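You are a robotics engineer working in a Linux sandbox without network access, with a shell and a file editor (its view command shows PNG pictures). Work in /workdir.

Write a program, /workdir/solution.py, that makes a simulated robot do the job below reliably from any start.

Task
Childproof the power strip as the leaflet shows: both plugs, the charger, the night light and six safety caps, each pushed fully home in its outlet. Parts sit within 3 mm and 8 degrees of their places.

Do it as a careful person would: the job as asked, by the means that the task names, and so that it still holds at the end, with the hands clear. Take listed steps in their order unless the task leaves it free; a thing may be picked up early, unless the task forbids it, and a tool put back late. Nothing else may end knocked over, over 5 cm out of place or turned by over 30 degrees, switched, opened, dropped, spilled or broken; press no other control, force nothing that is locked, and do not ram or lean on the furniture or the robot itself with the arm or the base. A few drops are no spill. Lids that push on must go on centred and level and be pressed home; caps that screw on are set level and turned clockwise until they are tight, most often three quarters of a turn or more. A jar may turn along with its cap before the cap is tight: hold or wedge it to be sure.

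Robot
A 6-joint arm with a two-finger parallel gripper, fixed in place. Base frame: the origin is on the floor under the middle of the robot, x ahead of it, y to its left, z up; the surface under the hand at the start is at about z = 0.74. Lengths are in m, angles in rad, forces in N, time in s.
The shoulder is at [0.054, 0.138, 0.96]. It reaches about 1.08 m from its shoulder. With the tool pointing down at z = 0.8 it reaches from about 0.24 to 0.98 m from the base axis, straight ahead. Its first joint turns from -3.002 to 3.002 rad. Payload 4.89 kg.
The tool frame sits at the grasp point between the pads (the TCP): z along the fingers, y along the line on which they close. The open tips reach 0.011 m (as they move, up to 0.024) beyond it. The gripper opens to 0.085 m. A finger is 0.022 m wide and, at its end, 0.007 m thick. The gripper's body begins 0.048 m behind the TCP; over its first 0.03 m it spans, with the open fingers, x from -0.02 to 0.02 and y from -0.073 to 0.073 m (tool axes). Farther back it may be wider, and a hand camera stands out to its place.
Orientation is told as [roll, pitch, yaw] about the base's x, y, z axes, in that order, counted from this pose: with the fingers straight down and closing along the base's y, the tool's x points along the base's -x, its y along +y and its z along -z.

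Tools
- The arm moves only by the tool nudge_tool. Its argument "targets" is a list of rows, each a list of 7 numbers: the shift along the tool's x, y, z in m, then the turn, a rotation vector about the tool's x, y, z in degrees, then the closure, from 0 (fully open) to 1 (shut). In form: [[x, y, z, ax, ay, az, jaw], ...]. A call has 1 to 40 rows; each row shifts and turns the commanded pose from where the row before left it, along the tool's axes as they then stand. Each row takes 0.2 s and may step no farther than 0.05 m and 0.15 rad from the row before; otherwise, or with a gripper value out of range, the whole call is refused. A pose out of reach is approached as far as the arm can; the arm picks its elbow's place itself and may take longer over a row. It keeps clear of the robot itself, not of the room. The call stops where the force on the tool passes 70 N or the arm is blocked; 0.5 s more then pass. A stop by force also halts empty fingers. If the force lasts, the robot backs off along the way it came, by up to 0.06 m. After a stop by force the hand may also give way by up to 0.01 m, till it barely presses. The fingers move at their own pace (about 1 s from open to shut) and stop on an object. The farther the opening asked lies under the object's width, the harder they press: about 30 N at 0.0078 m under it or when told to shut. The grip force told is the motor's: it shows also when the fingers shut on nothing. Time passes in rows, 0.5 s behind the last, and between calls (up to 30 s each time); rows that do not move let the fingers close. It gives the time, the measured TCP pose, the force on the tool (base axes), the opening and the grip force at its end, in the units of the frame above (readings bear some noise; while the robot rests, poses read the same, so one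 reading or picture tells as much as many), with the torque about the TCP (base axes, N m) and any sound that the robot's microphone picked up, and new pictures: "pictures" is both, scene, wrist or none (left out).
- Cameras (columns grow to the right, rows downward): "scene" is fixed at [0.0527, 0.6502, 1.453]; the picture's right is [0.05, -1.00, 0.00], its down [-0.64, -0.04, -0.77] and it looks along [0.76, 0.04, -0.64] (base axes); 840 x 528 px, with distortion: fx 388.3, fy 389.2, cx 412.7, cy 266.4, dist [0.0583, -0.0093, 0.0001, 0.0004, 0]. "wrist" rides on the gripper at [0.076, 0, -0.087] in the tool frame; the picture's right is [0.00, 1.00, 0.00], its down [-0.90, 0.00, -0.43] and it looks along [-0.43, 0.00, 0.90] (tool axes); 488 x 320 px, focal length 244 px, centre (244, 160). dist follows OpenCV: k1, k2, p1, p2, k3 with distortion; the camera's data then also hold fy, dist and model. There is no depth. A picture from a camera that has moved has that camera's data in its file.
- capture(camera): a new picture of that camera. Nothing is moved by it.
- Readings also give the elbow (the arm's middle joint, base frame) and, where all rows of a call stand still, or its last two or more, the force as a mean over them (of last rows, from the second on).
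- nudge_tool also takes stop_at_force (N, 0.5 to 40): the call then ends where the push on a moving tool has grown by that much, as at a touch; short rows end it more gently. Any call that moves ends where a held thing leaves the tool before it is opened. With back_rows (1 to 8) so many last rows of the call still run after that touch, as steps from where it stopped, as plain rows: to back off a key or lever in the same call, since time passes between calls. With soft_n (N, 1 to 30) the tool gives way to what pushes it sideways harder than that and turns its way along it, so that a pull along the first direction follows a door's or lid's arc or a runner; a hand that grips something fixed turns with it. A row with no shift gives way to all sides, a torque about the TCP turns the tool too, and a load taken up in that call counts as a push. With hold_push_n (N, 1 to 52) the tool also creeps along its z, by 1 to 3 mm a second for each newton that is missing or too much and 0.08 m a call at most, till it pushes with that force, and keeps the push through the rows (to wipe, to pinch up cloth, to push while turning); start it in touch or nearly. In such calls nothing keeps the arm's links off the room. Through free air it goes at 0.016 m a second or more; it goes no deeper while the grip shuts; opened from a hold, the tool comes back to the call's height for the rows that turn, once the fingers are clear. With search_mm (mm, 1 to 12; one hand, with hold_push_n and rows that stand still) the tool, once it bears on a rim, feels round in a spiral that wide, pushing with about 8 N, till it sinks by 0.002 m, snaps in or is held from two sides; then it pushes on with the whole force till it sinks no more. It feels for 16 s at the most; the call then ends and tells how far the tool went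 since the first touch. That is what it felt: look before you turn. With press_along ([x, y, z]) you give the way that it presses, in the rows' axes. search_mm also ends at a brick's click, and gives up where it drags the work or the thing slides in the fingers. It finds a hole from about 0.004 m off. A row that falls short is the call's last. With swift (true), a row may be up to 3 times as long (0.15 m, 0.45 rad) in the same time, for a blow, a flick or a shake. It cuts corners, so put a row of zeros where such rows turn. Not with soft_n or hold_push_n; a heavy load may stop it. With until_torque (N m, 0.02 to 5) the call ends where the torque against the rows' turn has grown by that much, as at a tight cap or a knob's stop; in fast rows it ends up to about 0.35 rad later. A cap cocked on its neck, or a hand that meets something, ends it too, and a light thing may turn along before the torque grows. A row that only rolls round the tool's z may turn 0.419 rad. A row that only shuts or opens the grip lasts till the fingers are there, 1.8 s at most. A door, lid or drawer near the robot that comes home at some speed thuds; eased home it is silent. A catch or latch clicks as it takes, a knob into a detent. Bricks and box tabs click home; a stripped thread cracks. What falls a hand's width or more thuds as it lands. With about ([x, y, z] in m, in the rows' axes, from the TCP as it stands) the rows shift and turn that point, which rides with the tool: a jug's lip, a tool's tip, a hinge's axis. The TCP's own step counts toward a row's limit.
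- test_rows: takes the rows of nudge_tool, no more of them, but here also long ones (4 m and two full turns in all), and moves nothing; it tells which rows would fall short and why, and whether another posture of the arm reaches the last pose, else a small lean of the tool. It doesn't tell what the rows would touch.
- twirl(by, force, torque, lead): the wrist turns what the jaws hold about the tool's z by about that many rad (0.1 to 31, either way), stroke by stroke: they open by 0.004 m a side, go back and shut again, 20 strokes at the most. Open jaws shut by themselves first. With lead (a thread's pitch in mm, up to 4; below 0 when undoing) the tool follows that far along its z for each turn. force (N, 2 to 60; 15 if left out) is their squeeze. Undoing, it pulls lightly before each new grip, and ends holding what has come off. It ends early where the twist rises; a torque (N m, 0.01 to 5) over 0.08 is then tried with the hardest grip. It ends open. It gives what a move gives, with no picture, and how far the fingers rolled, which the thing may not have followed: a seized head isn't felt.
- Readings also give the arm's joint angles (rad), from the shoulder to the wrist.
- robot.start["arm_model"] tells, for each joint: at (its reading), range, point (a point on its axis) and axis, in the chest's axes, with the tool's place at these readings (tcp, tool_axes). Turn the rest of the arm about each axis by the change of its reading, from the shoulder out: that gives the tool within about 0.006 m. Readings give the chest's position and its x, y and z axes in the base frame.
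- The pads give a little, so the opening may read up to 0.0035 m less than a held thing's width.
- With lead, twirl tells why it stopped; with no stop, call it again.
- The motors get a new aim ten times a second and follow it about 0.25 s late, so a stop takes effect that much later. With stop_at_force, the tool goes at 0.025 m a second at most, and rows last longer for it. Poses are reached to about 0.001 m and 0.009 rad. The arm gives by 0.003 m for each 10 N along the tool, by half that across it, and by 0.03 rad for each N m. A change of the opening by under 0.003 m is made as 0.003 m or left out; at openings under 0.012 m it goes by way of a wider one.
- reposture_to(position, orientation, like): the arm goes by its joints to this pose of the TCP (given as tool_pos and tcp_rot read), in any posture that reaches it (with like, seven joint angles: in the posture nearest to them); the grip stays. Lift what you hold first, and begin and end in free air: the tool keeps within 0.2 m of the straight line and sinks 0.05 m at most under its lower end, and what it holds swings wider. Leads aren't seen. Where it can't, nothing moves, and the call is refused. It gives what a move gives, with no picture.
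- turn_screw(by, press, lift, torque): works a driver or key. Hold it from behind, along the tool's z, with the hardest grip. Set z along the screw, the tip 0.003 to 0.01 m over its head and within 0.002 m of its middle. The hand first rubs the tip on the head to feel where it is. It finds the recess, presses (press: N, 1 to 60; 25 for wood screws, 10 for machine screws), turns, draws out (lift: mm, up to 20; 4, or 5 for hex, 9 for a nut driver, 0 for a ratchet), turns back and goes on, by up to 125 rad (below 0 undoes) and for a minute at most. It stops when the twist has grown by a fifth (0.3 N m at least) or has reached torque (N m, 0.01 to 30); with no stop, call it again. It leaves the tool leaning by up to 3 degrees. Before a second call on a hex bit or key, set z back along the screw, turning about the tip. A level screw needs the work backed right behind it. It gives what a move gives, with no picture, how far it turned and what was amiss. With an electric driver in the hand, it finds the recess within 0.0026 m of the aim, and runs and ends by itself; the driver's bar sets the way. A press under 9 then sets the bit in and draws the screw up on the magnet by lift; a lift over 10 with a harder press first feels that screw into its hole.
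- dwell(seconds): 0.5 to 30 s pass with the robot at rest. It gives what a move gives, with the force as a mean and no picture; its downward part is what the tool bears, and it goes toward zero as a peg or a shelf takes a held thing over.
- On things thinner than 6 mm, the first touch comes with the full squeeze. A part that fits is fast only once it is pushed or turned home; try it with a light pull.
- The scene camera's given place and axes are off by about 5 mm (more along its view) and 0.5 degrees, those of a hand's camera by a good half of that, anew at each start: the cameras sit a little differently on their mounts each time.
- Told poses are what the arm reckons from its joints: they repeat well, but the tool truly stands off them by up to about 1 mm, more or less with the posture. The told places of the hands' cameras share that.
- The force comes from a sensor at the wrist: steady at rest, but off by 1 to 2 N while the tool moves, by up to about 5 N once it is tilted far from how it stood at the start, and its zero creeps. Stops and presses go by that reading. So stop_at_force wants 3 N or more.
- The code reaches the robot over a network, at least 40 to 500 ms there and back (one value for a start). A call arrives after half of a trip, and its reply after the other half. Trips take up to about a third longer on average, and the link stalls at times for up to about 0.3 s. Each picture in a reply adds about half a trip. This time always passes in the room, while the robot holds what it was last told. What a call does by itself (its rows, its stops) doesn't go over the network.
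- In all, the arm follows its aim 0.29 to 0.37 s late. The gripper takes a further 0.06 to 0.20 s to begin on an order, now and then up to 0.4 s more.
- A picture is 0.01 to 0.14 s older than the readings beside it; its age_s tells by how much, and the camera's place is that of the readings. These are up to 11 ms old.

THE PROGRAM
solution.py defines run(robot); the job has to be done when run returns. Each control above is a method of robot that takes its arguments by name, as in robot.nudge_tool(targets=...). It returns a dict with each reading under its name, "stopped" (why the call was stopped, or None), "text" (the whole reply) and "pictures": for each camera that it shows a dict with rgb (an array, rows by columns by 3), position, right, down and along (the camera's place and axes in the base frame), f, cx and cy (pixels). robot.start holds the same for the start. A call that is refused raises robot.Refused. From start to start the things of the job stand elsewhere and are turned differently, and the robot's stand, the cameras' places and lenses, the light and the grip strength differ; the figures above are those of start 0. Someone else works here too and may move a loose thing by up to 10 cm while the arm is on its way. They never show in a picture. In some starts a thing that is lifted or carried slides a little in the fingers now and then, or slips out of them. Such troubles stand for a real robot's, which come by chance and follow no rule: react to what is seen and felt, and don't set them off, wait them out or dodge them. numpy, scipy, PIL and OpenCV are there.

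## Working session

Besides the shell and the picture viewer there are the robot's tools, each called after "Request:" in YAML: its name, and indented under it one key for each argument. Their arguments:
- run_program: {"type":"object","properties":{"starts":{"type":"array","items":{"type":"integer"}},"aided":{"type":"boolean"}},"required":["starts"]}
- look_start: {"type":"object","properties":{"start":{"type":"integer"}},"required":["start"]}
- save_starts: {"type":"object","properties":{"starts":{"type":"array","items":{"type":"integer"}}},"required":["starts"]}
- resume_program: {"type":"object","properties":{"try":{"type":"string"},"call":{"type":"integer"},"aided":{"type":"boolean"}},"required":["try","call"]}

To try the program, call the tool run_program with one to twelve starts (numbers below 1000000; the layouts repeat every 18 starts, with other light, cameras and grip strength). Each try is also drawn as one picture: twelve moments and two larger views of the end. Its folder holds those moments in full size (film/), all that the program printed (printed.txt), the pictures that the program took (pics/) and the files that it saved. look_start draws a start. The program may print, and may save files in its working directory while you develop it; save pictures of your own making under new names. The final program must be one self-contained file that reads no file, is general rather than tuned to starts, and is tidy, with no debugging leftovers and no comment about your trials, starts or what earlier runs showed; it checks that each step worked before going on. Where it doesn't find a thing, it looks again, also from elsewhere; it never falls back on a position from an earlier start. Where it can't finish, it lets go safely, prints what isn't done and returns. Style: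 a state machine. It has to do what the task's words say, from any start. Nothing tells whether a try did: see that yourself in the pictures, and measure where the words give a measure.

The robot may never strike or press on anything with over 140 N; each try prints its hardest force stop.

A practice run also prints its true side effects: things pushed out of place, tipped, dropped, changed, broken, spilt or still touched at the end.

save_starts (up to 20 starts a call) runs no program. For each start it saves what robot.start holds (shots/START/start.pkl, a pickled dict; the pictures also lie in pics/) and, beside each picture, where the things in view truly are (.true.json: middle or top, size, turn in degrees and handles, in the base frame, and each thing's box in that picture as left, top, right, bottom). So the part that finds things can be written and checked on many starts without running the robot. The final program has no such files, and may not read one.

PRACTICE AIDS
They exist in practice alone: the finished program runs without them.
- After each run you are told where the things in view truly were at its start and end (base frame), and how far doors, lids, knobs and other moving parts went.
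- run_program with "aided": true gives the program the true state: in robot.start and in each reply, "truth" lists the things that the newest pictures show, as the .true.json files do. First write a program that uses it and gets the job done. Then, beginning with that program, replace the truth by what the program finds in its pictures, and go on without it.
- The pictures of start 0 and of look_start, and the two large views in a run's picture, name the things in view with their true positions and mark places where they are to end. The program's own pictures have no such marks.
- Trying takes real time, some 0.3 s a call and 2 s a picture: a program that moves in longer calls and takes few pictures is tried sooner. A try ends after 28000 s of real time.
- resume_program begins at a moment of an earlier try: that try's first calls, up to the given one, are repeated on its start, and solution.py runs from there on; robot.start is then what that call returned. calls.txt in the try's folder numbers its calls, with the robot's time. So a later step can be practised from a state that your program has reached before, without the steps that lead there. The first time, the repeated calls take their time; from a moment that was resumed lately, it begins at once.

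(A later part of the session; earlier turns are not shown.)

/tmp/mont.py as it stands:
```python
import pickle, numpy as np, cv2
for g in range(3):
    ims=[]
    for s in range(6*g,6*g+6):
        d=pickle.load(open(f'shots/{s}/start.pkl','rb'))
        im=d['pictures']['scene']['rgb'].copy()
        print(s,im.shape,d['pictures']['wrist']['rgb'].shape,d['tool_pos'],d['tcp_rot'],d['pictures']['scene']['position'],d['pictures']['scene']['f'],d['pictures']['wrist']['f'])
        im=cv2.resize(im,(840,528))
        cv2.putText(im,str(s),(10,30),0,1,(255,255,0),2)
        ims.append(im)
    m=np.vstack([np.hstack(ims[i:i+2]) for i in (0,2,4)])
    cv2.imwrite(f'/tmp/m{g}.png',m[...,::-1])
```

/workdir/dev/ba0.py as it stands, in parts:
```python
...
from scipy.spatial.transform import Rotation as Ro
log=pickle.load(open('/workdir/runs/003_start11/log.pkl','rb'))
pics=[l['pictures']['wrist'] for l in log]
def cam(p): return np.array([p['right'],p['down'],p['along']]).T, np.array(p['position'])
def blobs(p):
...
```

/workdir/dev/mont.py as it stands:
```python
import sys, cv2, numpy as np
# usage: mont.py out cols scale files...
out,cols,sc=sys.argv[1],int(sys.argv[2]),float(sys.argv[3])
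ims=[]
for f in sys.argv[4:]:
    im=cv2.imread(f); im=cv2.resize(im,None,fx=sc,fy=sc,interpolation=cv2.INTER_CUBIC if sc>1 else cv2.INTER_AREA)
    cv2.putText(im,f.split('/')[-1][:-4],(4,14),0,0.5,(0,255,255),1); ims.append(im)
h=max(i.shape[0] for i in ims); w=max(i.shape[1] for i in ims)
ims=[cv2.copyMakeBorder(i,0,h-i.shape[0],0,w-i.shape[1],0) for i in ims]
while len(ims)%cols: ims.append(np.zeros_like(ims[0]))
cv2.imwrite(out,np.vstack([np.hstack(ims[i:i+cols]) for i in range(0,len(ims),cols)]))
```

View /tmp/a.png

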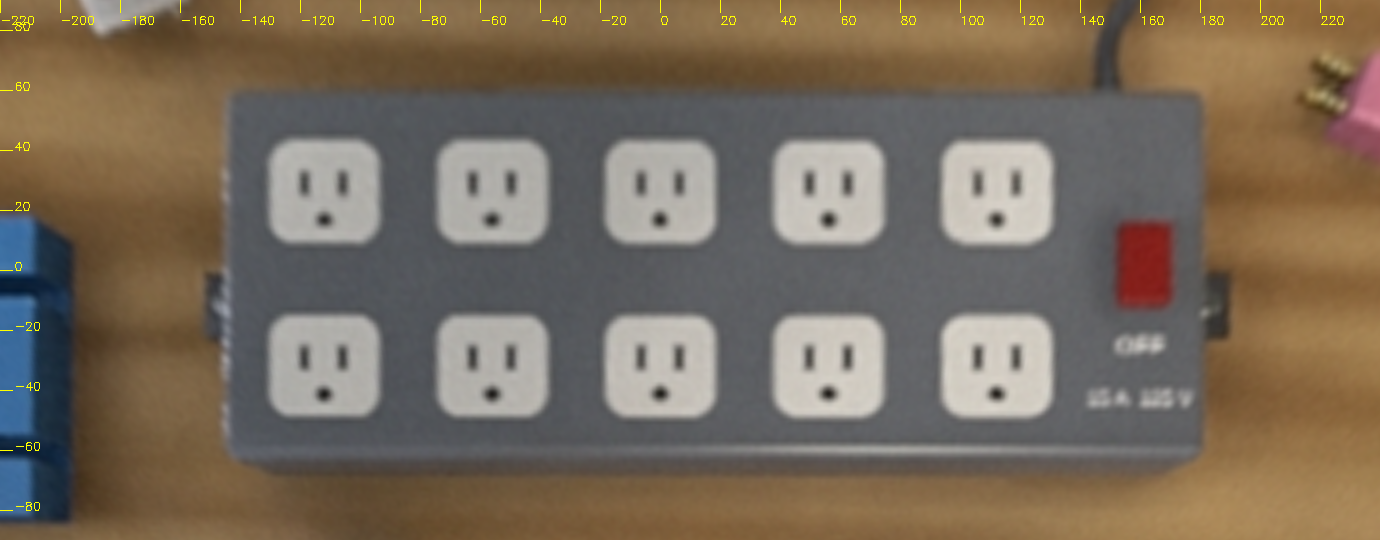

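```bash
cd /workdir; cat > src/a_geometry.py <<'E'
"""Childproof a power strip as its leaflet shows.

The program is a state machine (class Job).  It finds the strip, calibrates the hand camera on the outlets
and then takes the parts in the leaflet's order: look, plan a grip, pick, turn upright, insert, press home,
check.  Lengths are in metres; a pose is a 4 x 4 matrix in the base frame.
"""
import itertools
from dataclasses import dataclass, field

import cv2
import numpy as np
from scipy.optimize import least_squares
from scipy.spatial.transform import Rotation

MM = 0.001
DEG = np.pi / 180
X, Y, Z = np.eye(3)
TOOL_DOWN = np.diag([-1.0, 1.0, -1.0])


# ---------------------------------------------------------------------------------------------- geometry

def unit(v):
    return v / np.maximum(np.linalg.norm(v, axis=-1, keepdims=True), 1e-12)


def turn(rotvec):
    return cv2.Rodrigues(np.asarray(rotvec, float))[0]


def rotvec(R):
    return Rotation.from_matrix(R[..., :3, :3]).as_rotvec()


def pose(R=np.eye(3), p=(0, 0, 0)):
    T = np.eye(4)
    T[:3, :3], T[:3, 3] = R, p
    return T


def inverse(T):
    return pose(T[:3, :3].T, -T[:3, :3].T @ T[:3, 3])


def apply(T, points):
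    return np.asarray(points) @ T[:3, :3].T + T[:3, 3]


def shifted(T, by):
    return pose(T[:3, :3], T[:3, 3] + by)


def turned(T, vector, about=None):
    """T turned by a rotation vector in base axes about a point (its own origin by default)."""
    about = T[:3, 3] if about is None else np.asarray(about)
    R = turn(vector)
    return pose(R @ T[:3, :3], about + R @ (T[:3, 3] - about))


def apart(A, B):
    """Distance and angle between two poses."""
    cosine = (np.sum(A[:3, :3] * B[:3, :3]) - 1) / 2
    return np.linalg.norm(A[:3, 3] - B[:3, 3]), np.arccos(np.clip(cosine, -1, 1))


def between(A, B, step=0.04, angle=0.13):
    """Poses along the straight way from A (left out) to B."""
    d, a = apart(A, B)
    n = max(1, int(np.ceil(max(d / step, a / angle))))
    w = rotvec(B[:3, :3] @ A[:3, :3].T)
    return [pose(turn(w * s) @ A[:3, :3], A[:3, 3] + s * (B[:3, 3] - A[:3, 3])) for s in np.arange(1, n + 1) / n]


def heading(angle):
    return np.array([np.cos(angle), np.sin(angle), 0.0])


def bearing(v):
    return np.arctan2(v[1], v[0])


def wrap(angle):
    return (angle + np.pi) % (2 * np.pi) - np.pi


def tool_axes(yaw, pitch=0.0, roll=0.0):
    return turn(Z * yaw) @ turn(Y * pitch) @ turn(X * roll) @ TOOL_DOWN
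E
cat > src/b_kin.py <<'E'


# -------------------------------------------------------------------------------------------- kinematics

class Kinematics:
    """Closed form for the six-joint arm with its elbow up, from the robot's own arm model."""

    def __init__(self, start):
        model = start["arm_model"]
        joints = [0, 1, 3, 4, 5, 6]
        self.low, self.high = np.array(model["range"])[joints].T
        base, shoulder, elbow, wrist, bend, flange = np.array(model["point"])[joints]
        side = np.array(model["axis"][1])
        self.origin = np.array(start["chest position"]) + base
        self.upper = np.linalg.norm(np.cross(elbow - shoulder, side))
        self.fore = np.linalg.norm(np.cross(wrist - elbow, side))
        self.offset = (bend - base) @ side
        self.link = abs((flange - bend) @ np.array(model["axis"][5]))
        self.hand = (np.array(model["tcp"]) - bend) @ np.array(model["axis"][6])

    def frames(self, q):
        """For joint angles (n x 6): the arm plane's normal, elbow, wrist, the link's direction and the tool poses."""
        q = np.atleast_2d(q)
        c, s = np.cos(q[..., None]), np.sin(q[..., None])
        out, side = c[:, 0] * X + s[:, 0] * Y, c[:, 0] * Y - s[:, 0] * X
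        a = (q[:, 1] + q[:, 2])[:, None]
        b = a - q[:, 3:4]
        elbow = self.origin + self.upper * (s[:, 1] * out + c[:, 1] * Z)
        wrist = elbow + self.fore * (np.sin(a) * out + np.cos(a) * Z)
        link = np.cos(b) * out - np.sin(b) * Z
        z = c[:, 4] * side - s[:, 4] * (np.cos(b) * Z + np.sin(b) * out)
        x = -c[:, 5] * link - s[:, 5] * np.cross(z, link)
        T = np.tile(np.eye(4), (len(q), 1, 1))
        T[:, :3, 0], T[:, :3, 1], T[:, :3, 2] = x, np.cross(z, x), z
        T[:, :3, 3] = wrist + self.offset * side + self.link * link + self.hand * z
        return side, elbow, wrist, link, T

    def solve(self, T):
        """Joint angles for tool poses (n x 4 x 4), and the room left to the limits (below 0: out of reach)."""
        T = np.asarray(T).reshape(-1, 4, 4)
        x, z = T[:, :3, 0], T[:, :3, 2]
        w = T[:, :3, 3] - self.hand * z - self.origin
        radius = np.maximum(np.hypot(w[:, 0], w[:, 1]), self.offset + 1e-6)
        q0 = np.arctan2(w[:, 1], w[:, 0]) - np.arcsin(self.offset / radius)
        out = np.cos(q0)[:, None] * X + np.sin(q0)[:, None] * Y
        side = np.cross(Z, out)
        q4 = np.arccos(np.clip(np.sum(z * side, 1), -1, 1))
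        b = np.arctan2(-np.sum(z * out, 1), -z[:, 2])
        link = np.cos(b)[:, None] * out - np.sin(b)[:, None] * Z
        q5 = np.arctan2(-np.sum(x * np.cross(z, link), 1), -np.sum(x * link, 1))
        wrist = w - self.link * link
        r, h = np.sum(wrist * out, 1), wrist[:, 2]
        span = np.hypot(r, h)
        q2 = np.arccos(np.clip((span ** 2 - self.upper ** 2 - self.fore ** 2) / (2 * self.upper * self.fore), -1, 1))
        q1 = np.arctan2(r, h) - np.arctan2(self.fore * np.sin(q2), self.upper + self.fore * np.cos(q2))
        q = np.stack([q0, q1, q2, q1 + q2 - b, q4, q5], 1)
        room = np.minimum(q - self.low, self.high - q).min(1) - 0.03
        room = np.minimum(room, np.minimum(q4, np.pi - q4) - 0.35)
        room = np.minimum(room, 5 * np.minimum(self.upper + self.fore - 0.006 - span, span - 0.25))
        return q, room
E
cat > dev/t1.py <<'E'

import pickle
class A:
    def __init__(s,robot):
        s.r=robot; s.read(robot.start); s.cmd=s.T.copy(); s.jaw=0; s.kin=Kinematics(robot.start)
    def read(s,r):
        s.last=r; s.T=pose(Rotation.from_euler('xyz',r['tcp_rot']).as_matrix()@TOOL_DOWN,r['tool_pos'])
    def follow(s,Ts,**kw):
        rows=[]
        for T in Ts:
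            D=inverse(s.cmd)@T; rows.append([*D[:3,3],*(rotvec(D)/DEG),s.jaw]); s.cmd=T
        for i in range(0,len(rows),40):
            s.read(s.r.nudge_tool(targets=[[float(v) for v in r] for r in rows[i:i+40]],**kw))
        return s.last
    def go(s,T,**kw):
        q0=s.kin.solve(s.cmd)[0][0]; q1,room=s.kin.solve(T)
        assert room[0]>0,(room,q1)
        n=2
        while True:
            Ts=s.kin.frames(np.linspace(q0,q1[0],n))[-1]
            if all(np.all(np.array(apart(a,b))<[.045,.14]) for a,b in zip(Ts,Ts[1:])): break
            n+=1
        return s.follow(list(Ts[1:]),**kw)
    def err(s,T):
        return ((s.T[:3,3]-T[:3,3])*1000).round(1).tolist(),(rotvec(s.T[:3,:3]@T[:3,:3].T)*1000).round(0).tolist()
def lookpose(target,dist,yaw,pitch=0,roll=0):
    R=tool_axes(yaw*DEG,pitch*DEG,roll*DEG)
    return pose(R,np.array(target)-dist*R@np.array([-0.43,0,0.903])-R@np.array([0.076,0,-0.087]))
def run(robot):
    a=A(robot); log=[]
    k=a.kin; print(k.upper,k.fore,k.offset,k.link,k.hand)
    c=np.array([.6718,.4128,.778]); u=heading(-np.pi/4)
    for (d,yaw,pit,rol,off) in [(.25,45,0,0,0),(.17,45,15,0,.05),(.17,45,-30,0,-.05),(.2,130,10,0,0),(.2,-40,10,0,0),(.2,45,15,30,0),(.2,45,15,-30,0),(.2,170,25,0,0),(.2,-40,-25,0,0),(.15,45,0,0,0)]:
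        T=lookpose(c+u*off,d,yaw,pit,rol)
        r=a.go(T,pictures='wrist'); log.append(r)
        print(a.err(T),r['stopped'],(np.array(r['joint angles'])[[0,1,3,4,5,6]]-k.solve(a.T)[0][0]).round(3),r['time_s'])
    for i in range(3):
        a.follow([a.cmd]); print('still',a.err(T))
    for dd in (.0002,.0002,.0002,.0005,.0005,-.0005,-.0005,-.001):
        a.follow([shifted(a.cmd,X*dd)]); print('x',dd,a.err(T))
    for dd in (.002,.002,.002,.005,.005,-.005,-.005,-.005):
        a.follow([turned(a.cmd,Z*dd)]); print('rz',dd,a.err(T))
    for dd in (.002,.002,.002,.005,.005,-.005,-.005,-.005):
        a.follow([turned(a.cmd,Y*dd)]); print('ry',dd,a.err(T))
    for j in (.2,.4,.6,.7,.85,1):
        a.jaw=j; r=a.follow([a.cmd],pictures='wrist'); log.append(r); print(j,r['grip_width'],r['gripper_force'],r['time_s'])
    for p in (np.r_[c[:2]+u[:2]*.028,.815],np.array([.56,.33,.775])):
        a.go(pose(tool_axes(45*DEG),np.r_[p[:2],.85])); T=pose(tool_axes(45*DEG),p); a.go(T)
        r=a.follow(between(T,shifted(T,-Z*.025),.002),stop_at_force=4,pictures='both'); log.append(r); print(r['text'][:420])
        for i in range(3):
            r=robot.nudge_tool(targets=[[0,0,0.001*(i>0),0,0,0,1]]+[[0,0,0,0,0,0,1]]*2); print(r['tool_pos'],r['contact_force'])
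        r=robot.nudge_tool(targets=[[0,0,-.02,0,0,0,1]]); a.read(r); print(r['tool_pos']); a.cmd=a.T.copy()
        a.go(pose(tool_axes(45*DEG),np.r_[p[:2],.85]))
    for j,yaw in ((0,-50),(.7,-50),(.7,40)):
        a.jaw=j; log.append(a.go(pose(tool_axes(yaw*DEG,-30*DEG*0),[.5,.52,1.12]),pictures='scene'))
    pickle.dump(log,open('log.pkl','wb'))
E
cat src/a_geometry.py src/b_kin.py dev/t1.py > solution.py
```

```text
(no output)
```

Request:
run_program:
  starts: [11]

```text
start 11: the program ran to its end; ended at 101 s after 62 calls; force stops 0; side effects: none; picture: runs/005_start11/film.png
truly, at the start (base frame, m): safety cap middle [0.514, 0.402, 0.755], turned -144.0 degrees; safety cap middle [0.61, 0.619, 0.755], turned -21.0 degrees; safety cap middle [0.233, 0.548, 0.755], turned 106.0 degrees; safety cap middle [0.282, 0.477, 0.755], turned 97.0 degrees; safety cap middle [0.738, 0.545, 0.755], turned 18.0 degrees; safety cap middle [0.635, 0.266, 0.755], turned -17.0 degrees; phone charger middle [0.703, 0.126, 0.754], turned -8.0 degrees; night light middle [0.968, 0.147, 0.758], turned -81.0 degrees; baby monitor plug middle [0.535, 0.682, 0.749], turned -152.0 degrees; sound machine plug middle [0.895, 0.277, 0.749], turned 23.0 degrees; cap holder middle [0.436, 0.601, 0.75], turned -45.0 degrees
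truly, at the end (base frame, m): safety cap middle [0.514, 0.402, 0.755], turned -144.0 degrees; safety cap middle [0.61, 0.619, 0.755], turned -21.0 degrees; safety cap middle [0.233, 0.548, 0.755], turned 106.0 degrees; safety cap middle [0.282, 0.477, 0.755], turned 97.0 degrees; safety cap middle [0.738, 0.545, 0.755], turned 18.0 degrees; safety cap middle [0.635, 0.266, 0.755], turned -17.0 degrees; baby monitor plug middle [0.535, 0.682, 0.749], turned -152.0 degrees; sound machine plug middle [0.895, 0.277, 0.749], turned 23.0 degrees; cap holder middle [0.436, 0.601, 0.75], turned -45.0 degrees
, 0.1, 0.2], [4.0, -1.0, -2.0])
still ([-0.4, 0.1, 0.2], [4.0, -1.0, -2.0])
still ([-0.4, 0.1, 0.2], [4.0, -1.0, -2.0])
x 0.0002 ([-0.4, 0.1, 0.2], [4.0, -1.0, -2.0])
x 0.0002 ([0.6, 0.1, 0.3], [4.0, -1.0, -2.0])
x 0.0002 ([0.7, 0.1, 0.3], [4.0, -1.0, -2.0])
x 0.0005 ([0.7, 0.1, 0.3], [4.0, -1.0, -2.0])
x 0.0005 ([1.7, 0.1, 0.2], [4.0, -1.0, -2.0])
x -0.0005 ([0.8, 0.3, 0.5], [4.0, -1.0, -2.0])
x -0.0005 ([0.7, 0.2, 0.4], [4.0, -1.0, -2.0])
x -0.001 ([-0.5, 0.2, 0.4], [4.0, -1.0, -2.0])
rz 0.002 ([-0.5, 0.2, 0.3], [4.0, -1.0, -2.0])
rz 0.002 ([-0.5, 0.2, 0.3], [4.0, -1.0, -2.0])
rz 0.002 ([-0.5, 0.2, 0.3], [4.0, -1.0, 8.0])
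rz 0.005 ([-0.5, 0.2, 0.3], [4.0, -1.0, 8.0])
rz 0.005 ([-0.5, 0.2, 0.4], [4.0, -1.0, 16.0])
rz -0.005 ([-0.5, 0.3, 0.4], [4.0, -1.0, 7.0])
rz -0.005 ([-0.5, 0.3, 0.4], [4.0, -1.0, 7.0])
rz -0.005 ([-0.5, 0.3, 0.4], [4.0, -1.0, -1.0])
ry 0.002 ([-0.5, 0.3, 0.4], [4.0, -1.0, -1.0])
ry 0.002 ([-0.5, 0.3, 0.4], [4.0, -1.0, -1.0])
ry 0.002 ([-0.5, 0.2, 0.4], [4.0, 9.0, -1.0])
ry 0.005 ([-0.4, 0.3, 0.4], [2.0, 8.0, -1.0])
ry 0.005 ([-0.4, 0.3, 0.4], [2.0, 18.0, -1.0])
ry -0.005 ([-0.3, 0.3, 0.5], [2.0, 18.0, -1.0])
ry -0.005 ([-0.4, 0.4, 0.6], [3.0, 7.0, -1.0])
ry -0.005 ([-0.5, 0.4, 0.8], [4.0, -1.0, -2.0])
0.2 0.0683 0.1 62.4
0.4 0.0512 0.0 63.8
0.6 0.0343 0.1 65.2
0.7 0.0251 0.1 66.5
0.85 0.0125 0.0 68.0
1 0.0 23.7 69.3
time_s: 74.5
tool_pos: [0.6913, 0.3929, 0.7962]
tcp_rot: [0.002, -0.004, 0.783]
contact_force: [0.3, 0.1, 0.7]
moment: [0.01, 0.01, -0.01]
grip_width: 0.0
gripper_force: 23.6
joint angles: [0.375, 0.801, 0.0, 1.361, 2.162, 1.567, -0.408]
elbow: [0.3408, 0.1178, 1.2561]
joints allow a turn about the tool's z of: [3.316, -2.618]
chest position: [0.0001, 0.0001, 0.9599]
chest axes: [[1.0, 0.0, 0.0], [0.0, 1.0, 0.0], [0.
[0.6913, 0.3929, 0.7962] [-0.1, 0.2, 0.3]
[0.6913, 0.3929, 0.7962] [-0.4, 0.2, 3.1]
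[0.6913, 0.3929, 0.7961] [-0.9, -0.2, 5.0]
[0.6912, 0.393, 0.8136]
time_s: 85.9
tool_pos: [0.56, 0.3294, 0.7638]
tcp_rot: [-0.004, 0.001, 0.784]
contact_force: [0.0, -0.2, 0.9]
moment: [0.02, -0.01, -0.02]
grip_width: 0.0
gripper_force: 23.7
joint angles: [0.36, 0.595, 0.0, 1.871, 2.466, 1.576, -0.424]
elbow: [0.281, 0.0898, 1.3121]
joints allow a turn about the tool's z of: [3.491, -2.618]
chest position: [0.0001, 0.0001, 0.9599]
chest axes: [[1.0, 0.0, 0.0], [0.0, 1.0, 0.0], [0.0,
[0.56, 0.3294, 0.7638] [0.0, -0.3, 0.5]
[0.56, 0.3294, 0.7637] [-0.7, -0.3, 3.4]
[0.56, 0.3294, 0.7637] [-1.5, -0.9, 5.4]
[0.5602, 0.3294, 0.7822]
```

```bash
cd /workdir; head -12 runs/005_start11/printed.txt; cat > dev/ba1.py <<'E'
import pickle, numpy as np, cv2, sys
exec(open('/workdir/dev/ba0.py').read().split("B={")[0].replace('003_start11','005_start11').replace("for l in log]","for l in log[:10]]"))
B={i:blobs(pics[i]) for i in range(10)}
def model(pu,pv,s,g):
    return np.array([[(c-2)*pu+du,r*pv+dv,0] for c in range(5) for r in (-.5,.5) for du,dv in((-s,0),(s,0),(0,-g))])
def proj(x,i):
    R,t=cam(pics[i]); t=t+R@x[:3]; R=R@Ro.from_rotvec(x[3:6]).as_matrix()
    P=model(*x[10:14])@Ro.from_euler('z',x[9]).as_matrix().T+x[6:9]
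    c=(P-t)@R; n=c[:,:2]/c[:,2:]; n=n*(1+x[17]*(n**2).sum(1,keepdims=True)); return n*x[14]+x[15:17]
for free in ([],[14],[14,15,16,17]):
  x=np.r_[np.zeros(6),.6718,.4128,0.772,-np.pi/4,0.056,0.058,0.00635,0.0119,244.2,243.5,159.5,0]
  idx=list(range(14))+free
  for it in range(3):
    M={i:np.argmin(np.linalg.norm(b[:,None]-proj(x,i)[None],axis=2),1) for i,b in B.items() if len(b)}
    def f(y):
        z=x.copy(); z[idx]=y; return np.concatenate([(proj(z,i)[m]-B[i]).ravel() for i,m in M.items()])
    s=least_squares(f,x[idx],loss='soft_l1',f_scale=.3,x_scale='jac'); x[idx]=s.x
  np.set_printoptions(suppress=True,linewidth=200)
  print(x.round(5),np.sqrt(np.mean(s.fun**2)))
  print([(len(m),(proj(x,i)[m]-B[i]).mean(0).round(2).tolist()) for i,m in M.items()])
E
python3 dev/ba1.py; cd runs/005_start11/pics; ls *scene.png; python3 - <<'E'
import pickle, cv2, numpy as np
ims=[]
for s in range(18):
    d=pickle.load(open(f'/workdir/shots/{s}/start.pkl','rb'))
    im=d['pictures']['wrist']['rgb'][190:260,105:175]
    ims.append(cv2.resize(im,None,fx=2.5,fy=2.5,interpolation=cv2.INTER_CUBIC))
cv2.imwrite('/tmp/b.png',np.vstack([np.hstack(ims[:9]),np.hstack(ims[9:])])[...,::-1])
E
```

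```text
0.4249663643698622 0.39197299193268165 0.13400355000000003 0.10004847999999998 0.24203413999999998
([-0.1, -0.1, -0.1], [3.0, 1.0, 4.0]) None [-0.    -0.001  0.     0.002 -0.001 -0.   ] 2.0
([-0.1, -0.4, 0.1], [-0.0, 0.0, -3.0]) None [ 0.001  0.     0.     0.001  0.    -0.001] 3.6
([-0.4, -0.2, -0.0], [0.0, -0.0, -0.0]) None [-0.001  0.001 -0.002 -0.003 -0.    -0.002] 5.8
([-0.6, -0.1, 0.1], [1.0, -2.0, -4.0]) None [ 0.    -0.001 -0.     0.     0.001  0.001] 9.3
([-0.3, -0.4, 0.1], [2.0, -1.0, -4.0]) None [ 0.001  0.001 -0.     0.     0.001 -0.   ] 14.5
([0.2, -0.6, 0.8], [2.0, -1.0, -2.0]) None [-0.    -0.002  0.004  0.002 -0.    -0.001] 17.6
([0.6, -0.6, 0.6], [4.0, -2.0, 0.0]) None [ 0.     0.001 -0.003 -0.003 -0.001  0.002] 20.1
([0.2, -0.7, 0.0], [1.0, -4.0, -3.0]) None [-0.001 -0.    -0.001 -0.001 -0.001 -0.   ] 24.2
([0.0, 0.2, 0.4], [0.0, 0.0, -2.0]) None [-0.001  0.001 -0.002 -0.    -0.     0.001] 30.5
([-0.4, 0.3, 0.3], [4.0, -1.0, -0.0]) None [-0.001  0.001 -0.001 -0.001 -0.     0.001] 33.7
still ([-0.4, 0.1, 0.2], [4.0, -1.0, -2.0])
[  0.00126  -0.00235   0.00791   0.00102   0.00262   0.00295   0.66647   0.40909   0.77272  -0.78374   0.05595   0.05793   0.00635   0.01192 244.2     243.5     159.5       0.     ] 0.3562318350598767
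[(30, [0.19, -0.13]), (27, [0.34, 0.28]), (27, [0.25, 0.31]), (18, [0.23, -0.18]), (24, [0.11, -0.03]), (24, [-0.52, 0.3]), (30, [-0.28, -0.38]), (27, [-0.26, 0.2]), (18, [0.07, -0.03]), (30, [-0.25, -0.28])]
[  0.00127  -0.00236   0.00778   0.00097   0.00257   0.00292   0.66647   0.4091    0.77271  -0.78371   0.05594   0.05792   0.00635   0.01192 244.45302 243.5     159.5       0.     ] 0.3562798696307566
[(30, [0.2, -0.14]), (27, [0.36, 0.28]), (27, [0.24, 0.31]), (18, [0.23, -0.18]), (24, [0.11, -0.03]), (24, [-0.51, 0.3]), (30, [-0.29, -0.38]), (27, [-0.26, 0.2]), (18, [0.07, -0.03]), (30, [-0.25, -0.28])]
[  0.0011   -0.00237   0.008    -0.0003    0.00074   0.00383   0.66649   0.40908   0.77262  -0.78468   0.05591   0.05787   0.00635   0.0119  244.49231 242.81072 159.85185  -0.00149] 0.3473936636737363
[(30, [0.13, -0.13]), (27, [0.42, 0.24]), (27, [0.28, 0.32]), (18, [0.2, -0.2]), (24, [0.08, -0.0]), (24, [-0.57, 0.35]), (30, [-0.24, -0.35]), (27, [-0.24, 0.17]), (18, [0.05, -0.05]), (30, [-0.14, -0.28])]
000_scene.png
057_scene.png
066_scene.png
073_scene.png
074_scene.png
075_scene.png
```

View /tmp/b.png

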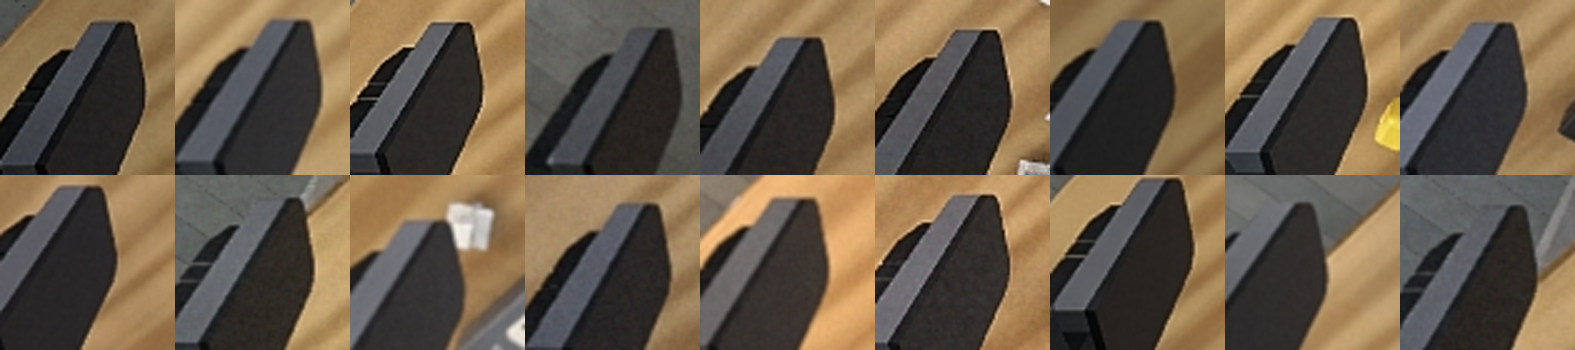

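```bash
cd /workdir; cat > dev/hand.py <<'E'
import pickle, numpy as np, cv2
exec(open('/workdir/src/a_geometry.py').read())
log=pickle.load(open('/workdir/runs/005_start11/log.pkl','rb'))
def view(r,plane,ext=(-.14,.14,-.30,.04),sc=2000):
    p=r['pictures']['scene']; T=pose(Rotation.from_euler('xyz',r['tcp_rot']).as_matrix()@TOOL_DOWN,r['tool_pos'])
    R=np.array([p['right'],p['down'],p['along']]).T
    a,z=np.meshgrid(np.arange(ext[0],ext[1],1/sc),np.arange(ext[2],ext[3],1/sc))
    P=np.stack([a,0*a,z] if plane=='x' else [0*a,a,z],-1)
    c=(apply(T,P)-p['position'])@R; n=c[...,:2]/c[...,2:]; r2=(n**2).sum(-1,keepdims=True); d=p['dist']
    q=(n*(1+d[0]*r2+d[1]*r2**2)*[p['f'],p['fy']]+[p['cx'],p['cy']]).astype(np.float32)
    im=cv2.remap(p['rgb'],q[...,0],q[...,1],cv2.INTER_CUBIC)
    im=(255*(im/255.)**.6).astype(np.uint8)
    for k in range(-120,140,20):
        for j in range(-280,40,20): cv2.circle(im,(int((k/1e3-ext[0])*sc),int((j/1e3-ext[2])*sc)),2 if k==0 or j%100==0 else 1,(255,0,0) if k==0 or j%100==0 else (0,255,0),-1)
    print(plane,(inverse(T)@np.r_[p['position'],1]).round(2))
    return im
S=lambda s: pickle.load(open(f'/workdir/shots/{s}/start.pkl','rb'))
cv2.imwrite('/tmp/a.png',np.hstack([view(S(9),'x'),view(S(4),'x'),view(S(1),'y')])[...,::-1])
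E
python3 dev/hand.py; cd runs/005_start11/pics; python3 ../../../dev/mont.py /tmp/b.png 2 0.9 073_scene.png 075_scene.png
```

```text
x [ 0.23 -0.97 -0.22  1.  ]
x [ 0.4   0.5  -0.24  1.  ]
y [ 0.37  0.27 -0.41  1.  ]
```

View /tmp/a.png

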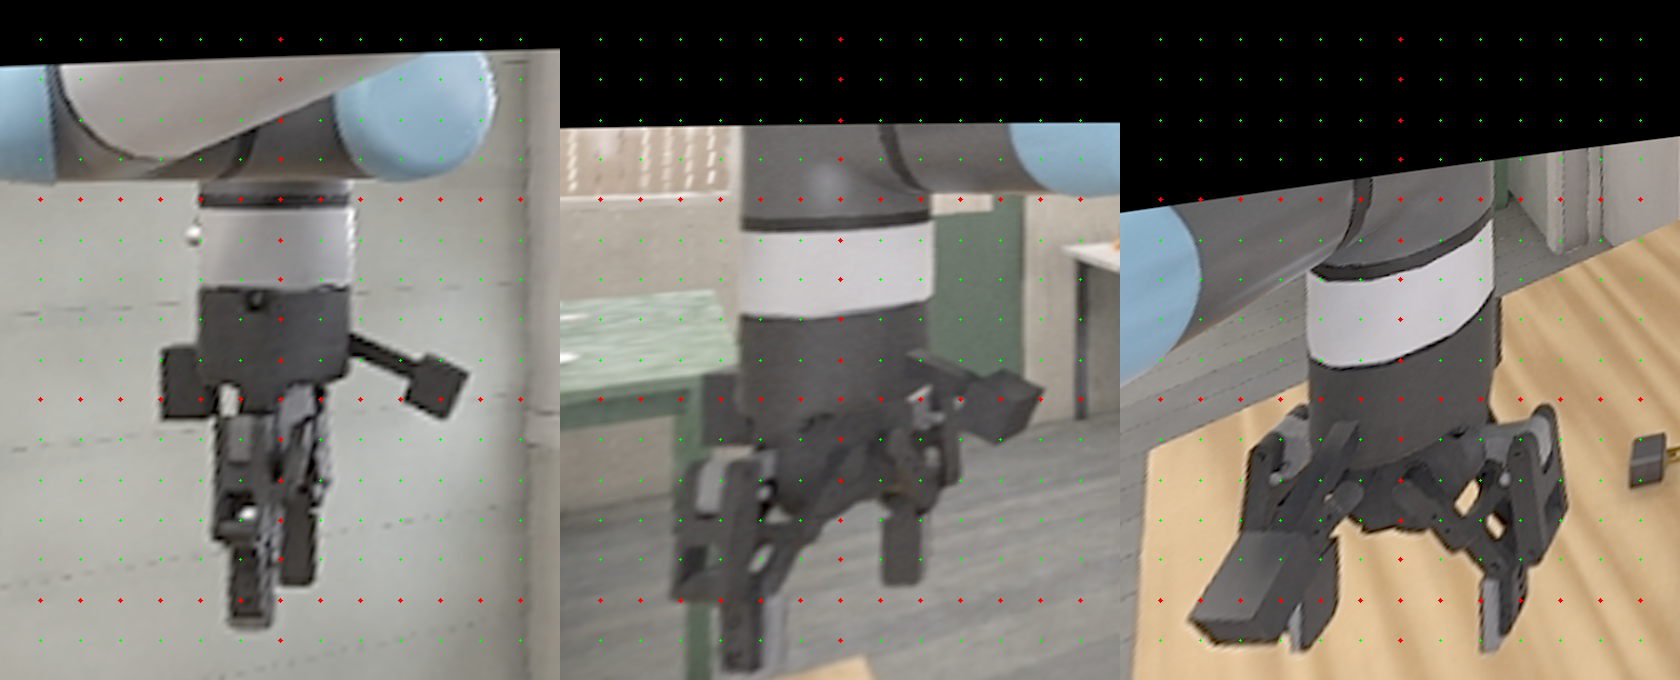

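View /tmp/b.png

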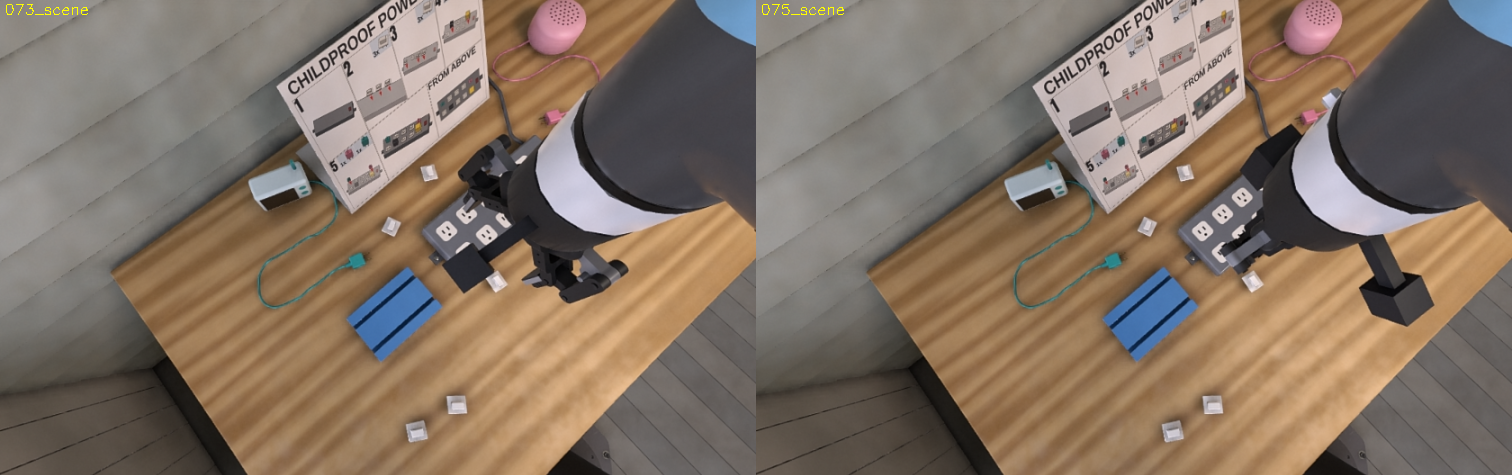

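```bash
cd /workdir
cat > dev/col.py <<'E'
import pickle, numpy as np, cv2, json
exec(open('/workdir/src/a_geometry.py').read())
import matplotlib; matplotlib.use('Agg')
E
python3 -c "import matplotlib; print('mpl')"; cat > dev/col.py <<'E'
import pickle, numpy as np, cv2, json
np.set_printoptions(precision=2,suppress=True,linewidth=200)
for s in range(18):
    d=pickle.load(open(f'/workdir/shots/{s}/start.pkl','rb'))
    for c in ('wrist',):
        p=d['pictures'][c]; R=np.array([p['right'],p['down'],p['along']]).T; im=p['rgb'].astype(float)
        out=[]
        def col(P):
            q=(np.array(P)-p['position'])@R; u,v=(q[:2]/q[2]*p['f']+[p['cx'],p['cy']]).round().astype(int)
            if not(2<u<485 and 2<v<200): return None
            return np.median(im[v-1:v+2,u-1:u+2].reshape(-1,3),0)
        seen=set()
        for t in json.load(open(f'/workdir/shots/{s}/pics/000_{c}.true.json'))['things']:
            if 'box' in t and t['name'] not in seen:
                k=col(t['centre'])
                if k is not None: seen.add(t['name']); out.append((t['name'][:7],k.astype(int).tolist()))
        w=im[(im[...,0]>1.6*im[...,2])&(im[...,0]>80)]
        lg=np.log(w+4)
        print(s,'wood',np.median(w,0),'rg',np.percentile(lg[:,0]-lg[:,1],[2,98]),'gb',np.percentile(lg[:,1]-lg[:,2],[2,98]),'fing',np.median(im[235:250,148:152].reshape(-1,3),0),out)
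E
python3 dev/col.py
```

```text
0 wood [116.  93.  61.] rg [0.16 0.27] gb [0.32 0.5 ] fing [37. 34. 33.] [('safety ', [80, 78, 74])]
1 wood [157. 128.  88.] rg [0.16 0.25] gb [0.3  0.45] fing [49. 47. 48.] [('safety ', [153, 154, 152]), ('baby mo', [33, 99, 102])]
2 wood [153. 122.  80.] rg [0.18 0.28] gb [0.33 0.51] fing [45. 43. 40.] [('safety ', [165, 166, 166])]
3 wood [150. 117.  74.] rg [0.18 0.29] gb [0.34 0.53] fing [40.  34.5 31. ] []
4 wood [147. 117.  79.] rg [0.17 0.28] gb [0.3  0.48] fing [42. 38. 37.] [('safety ', [115, 115, 115])]
5 wood [149. 118.  79.] rg [0.18 0.29] gb [0.3  0.49] fing [39. 37. 37.] [('safety ', [159, 156, 156])]
6 wood [126. 102.  68.] rg [0.16 0.26] gb [0.31 0.49] fing [61.5 49.  34. ] [('safety ', [154, 159, 161]), ('baby mo', [29, 101, 103]), ('cap hol', [41, 82, 128])]
7 wood [163. 131.  85.] rg [0.17 0.28] gb [0.31 0.51] fing [46. 44. 42.] [('safety ', [156, 153, 148])]
8 wood [155. 126.  86.] rg [0.16 0.27] gb [0.29 0.46] fing [51.  50.  51.5] [('safety ', [155, 160, 169]), ('baby mo', [39, 126, 133]), ('cap hol', [54, 107, 167])]
9 wood [148. 117.  80.] rg [0.19 0.29] gb [0.3  0.46] fing [160.5 127.5  85.5] []
10 wood [151.  122.5  81. ] rg [0.15 0.26] gb [0.33 0.5 ] fing [48. 42. 37.] [('safety ', [158, 162, 162])]
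11 wood [164. 129.  84.] rg [0.18 0.29] gb [0.31 0.49] fing [95.  77.  59.5] [('safety ', [199, 197, 194]), ('baby mo', [37, 118, 117]), ('cap hol', [59, 110, 163])]
12 wood [139. 112.  79.] rg [0.16 0.27] gb [0.28 0.44] fing [42. 38. 39.] [('safety ', [129, 126, 128])]
13 wood [189. 141.  89.] rg [0.24 0.34] gb [0.36 0.54] fing [63.5 54.  48.5] []
14 wood [180. 138.  92.] rg [0.2  0.32] gb [0.29 0.49] fing [51.5 47.  44.5] [('safety ', [214, 198, 189]), ('baby mo', [41, 123, 124]), ('cap hol', [64, 114, 171])]
15 wood [146. 114.  74.] rg [0.18 0.29] gb [0.34 0.51] fing [41. 36. 33.] [('safety ', [159, 153, 144])]
16 wood [157. 127.  85.] rg [0.17 0.26] gb [0.32 0.47] fing [175.5 140.5  92.5] []
17 wood [147. 118.  79.] rg [0.17 0.27] gb [0.31 0.47] fing [44. 40. 35.] [('safety ', [155, 158, 159])]Traceback (most recent call last):
  File "<string>", line 1, in <module>
    import matplotlib; print('mpl')
    ^^^^^^^^^^^^^^^^^
ModuleNotFoundError: No module named 'matplotlib'
```

```bash
cd /workdir; cat > src/c_shapes.py <<'E'


# ------------------------------------------------------------------------------------------------ shapes

CORNERS = np.array(list(itertools.product((-1.0, 1.0), repeat=3)))
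ROUNDING = unit(np.array([[1.0, 0, 0], [0, 1, 0], [0, 0, 1], [1, 1, 0], [1, 0, 1], [0, 1, 1]]))


class Piece:
    """A box with rounded edges, given in mm."""

    def __init__(self, centre, size, radius=0.0, colour=None, sharp=True):
        self.centre, self.half, self.radius = np.array(centre) * MM, np.array(size) * MM / 2, radius * MM
        self.colour, self.sharp = colour, sharp
        self.core = self.centre + CORNERS * (self.half - self.radius)
        skin = self.core[:, None] + CORNERS[:, None] * ROUNDING * self.radius
        self.skin = skin.reshape(-1, 3) if radius else self.core

    def distance(self, points):
        d = np.abs(points - self.centre) - (self.half - self.radius)
        return np.linalg.norm(np.maximum(d, 0), axis=-1) + np.minimum(d.max(-1), 0) - self.radius

    def blocks(self, eye, points):
        """Which of the points the piece hides from the eye."""
        half = self.half - 0.3 * self.radius
        ray = np.where(np.abs(points - eye) < 1e-9, 1e-9, points - eye)
        a, b = (self.centre - half - eye) / ray, (self.centre + half - eye) / ray
        enter, leave = np.minimum(a, b).max(1), np.maximum(a, b).min(1)
        return (enter < leave) & (enter < 0.999) & (leave > 0)


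BLADE = 16.0


def blades(colour):
    return [Piece((x, 0, -BLADE / 2), (1.5, 6.4, BLADE), 0, colour, sharp=colour == "white") for x in (-6.35, 6.35)]


def plug_pieces(colour):
    return [Piece((0, 0, 13), (26, 18, 26), 3, colour), Piece((0, 0, 31.5), (8, 8, 17), 3.5, colour, sharp=False)] + blades("brass")


SHAPES = {
    "cap": [Piece((0, 0, 1.25), (34, 30, 2.5), 0.6, "white"), Piece((0, 0, 7.5), (24, 12, 13), 2, "white")] + blades("white"),
    "charger": [Piece((0, 0, 17), (34, 28, 34), 3, "black")] + blades("brass"),
    "night light": [Piece((0, 0, 29), (38, 34, 34), 9, "yellow"), Piece((0, 0, 6), (40, 36, 12), 4, "white")] + blades("brass"),
    "teal plug": plug_pieces("teal"),
    "pink plug": plug_pieces("pink"),
}


def tip_depth(width):
    """How far the finger tips reach beyond the TCP at this opening."""
    return np.sqrt(0.0575 ** 2 - (width / 2 - 0.0055) ** 2) - 0.0332


def finger_pieces(width):
    """Pads and knuckles in the tool frame."""
    tip, y = tip_depth(width) / MM, width / MM / 2
    return [Piece(centre, size) for s in (-1, 1) for centre, size in (
        ((0, s * (y + 3.7), tip - 19), (22, 7.4, 38)),
        ((0, s * (y + 10), tip - 29), (15, 9, 26)),
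        ((0, s * (y + 13), tip - 50), (29, 32, 24)),
        ((0, s * (y + 8), tip - 64), (40, 50, 36)))]
E
cat > dev/plate.py <<'E'
exec(open('/workdir/dev/ba1.py').read().replace("for free in ([],[14],[14,15,16,17])","for free in ([],)").replace('print(','(lambda *a:0)('))
acc=[]
for i in (1,3,7,5,6):
    R,t=cam(pics[i]); t=t+R@x[:3]; R=R@Ro.from_rotvec(x[3:6]).as_matrix()
    for k in range(10):
        ids=[j for j,m in enumerate(M[i]) if m//3==k]
        if len(ids)!=3: continue
        cen=model(*x[10:14])[3*k:3*k+2].mean(0); c0=(cen@Ro.from_euler('z',x[9]).as_matrix().T+x[6:9]-t)
        if np.hypot(*c0[:2])/abs(c0[2])>.3: continue
        off=(B[i][ids]-proj(x,i)[M[i][ids]]).mean(0)
        uu,vv=np.meshgrid(np.arange(-250,251)*1e-4,np.arange(250,-251,-1)*1e-4)
        P=(np.stack([uu,vv,0*uu],-1)+cen)@Ro.from_euler('z',x[9]).as_matrix().T+x[6:9]
        c=(P-t)@R; q=(c[...,:2]/c[...,2:]*244.2+[243.5,159.5]+off).astype(np.float32)
        acc.append(cv2.remap(pics[i]['rgb'].astype(np.float32),q[...,0],q[...,1],cv2.INTER_CUBIC))
m=np.mean(acc,0); g=m.mean(2); print(len(acc))
def cr(p,l): 
    s=np.nonzero((p[1:]-l)*(p[:-1]-l)<0)[0]; return ((s+(l-p[s])/(p[s+1]-p[s])-250)/10).round(2)
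hi,lo=g[150,250],g[20,250]; print(hi,lo,g[250,186],g[369,250])
print('u',cr(g[250],(hi+lo)/2),cr(g[250],hi*.55)); print('v',-cr(g[:,186],(hi+lo)/2),-cr(g[:,186],hi*.55),-cr(g[:,250],hi*.55))
print('diag',cr(np.array([g[min(500,i+30),i+10] if i+10<501 else lo for i in range(501)]),(hi+lo)/2))
cv2.imwrite('/tmp/a.png',m[...,::-1])
E
python3 dev/plate.py
```

```text
10
199.99287 98.543465 18.685383 19.361837
u [-18.08  -8.02  -4.68   4.7    8.    18.24] [-18.68  -7.61  -5.09   5.1    7.61  18.91]
v [ 14.12   4.19  -4.2  -19.34] [ 14.7    3.79  -3.8  -19.91] [ 14.72  -9.59 -14.15 -19.88]
diag [-15.71  -7.2   -5.66  14.5 ][ WARN:0@1.029] global loadsave.cpp:1063 imwrite_ Unsupported depth image for selected encoder is fallbacked to CV_8U.
```

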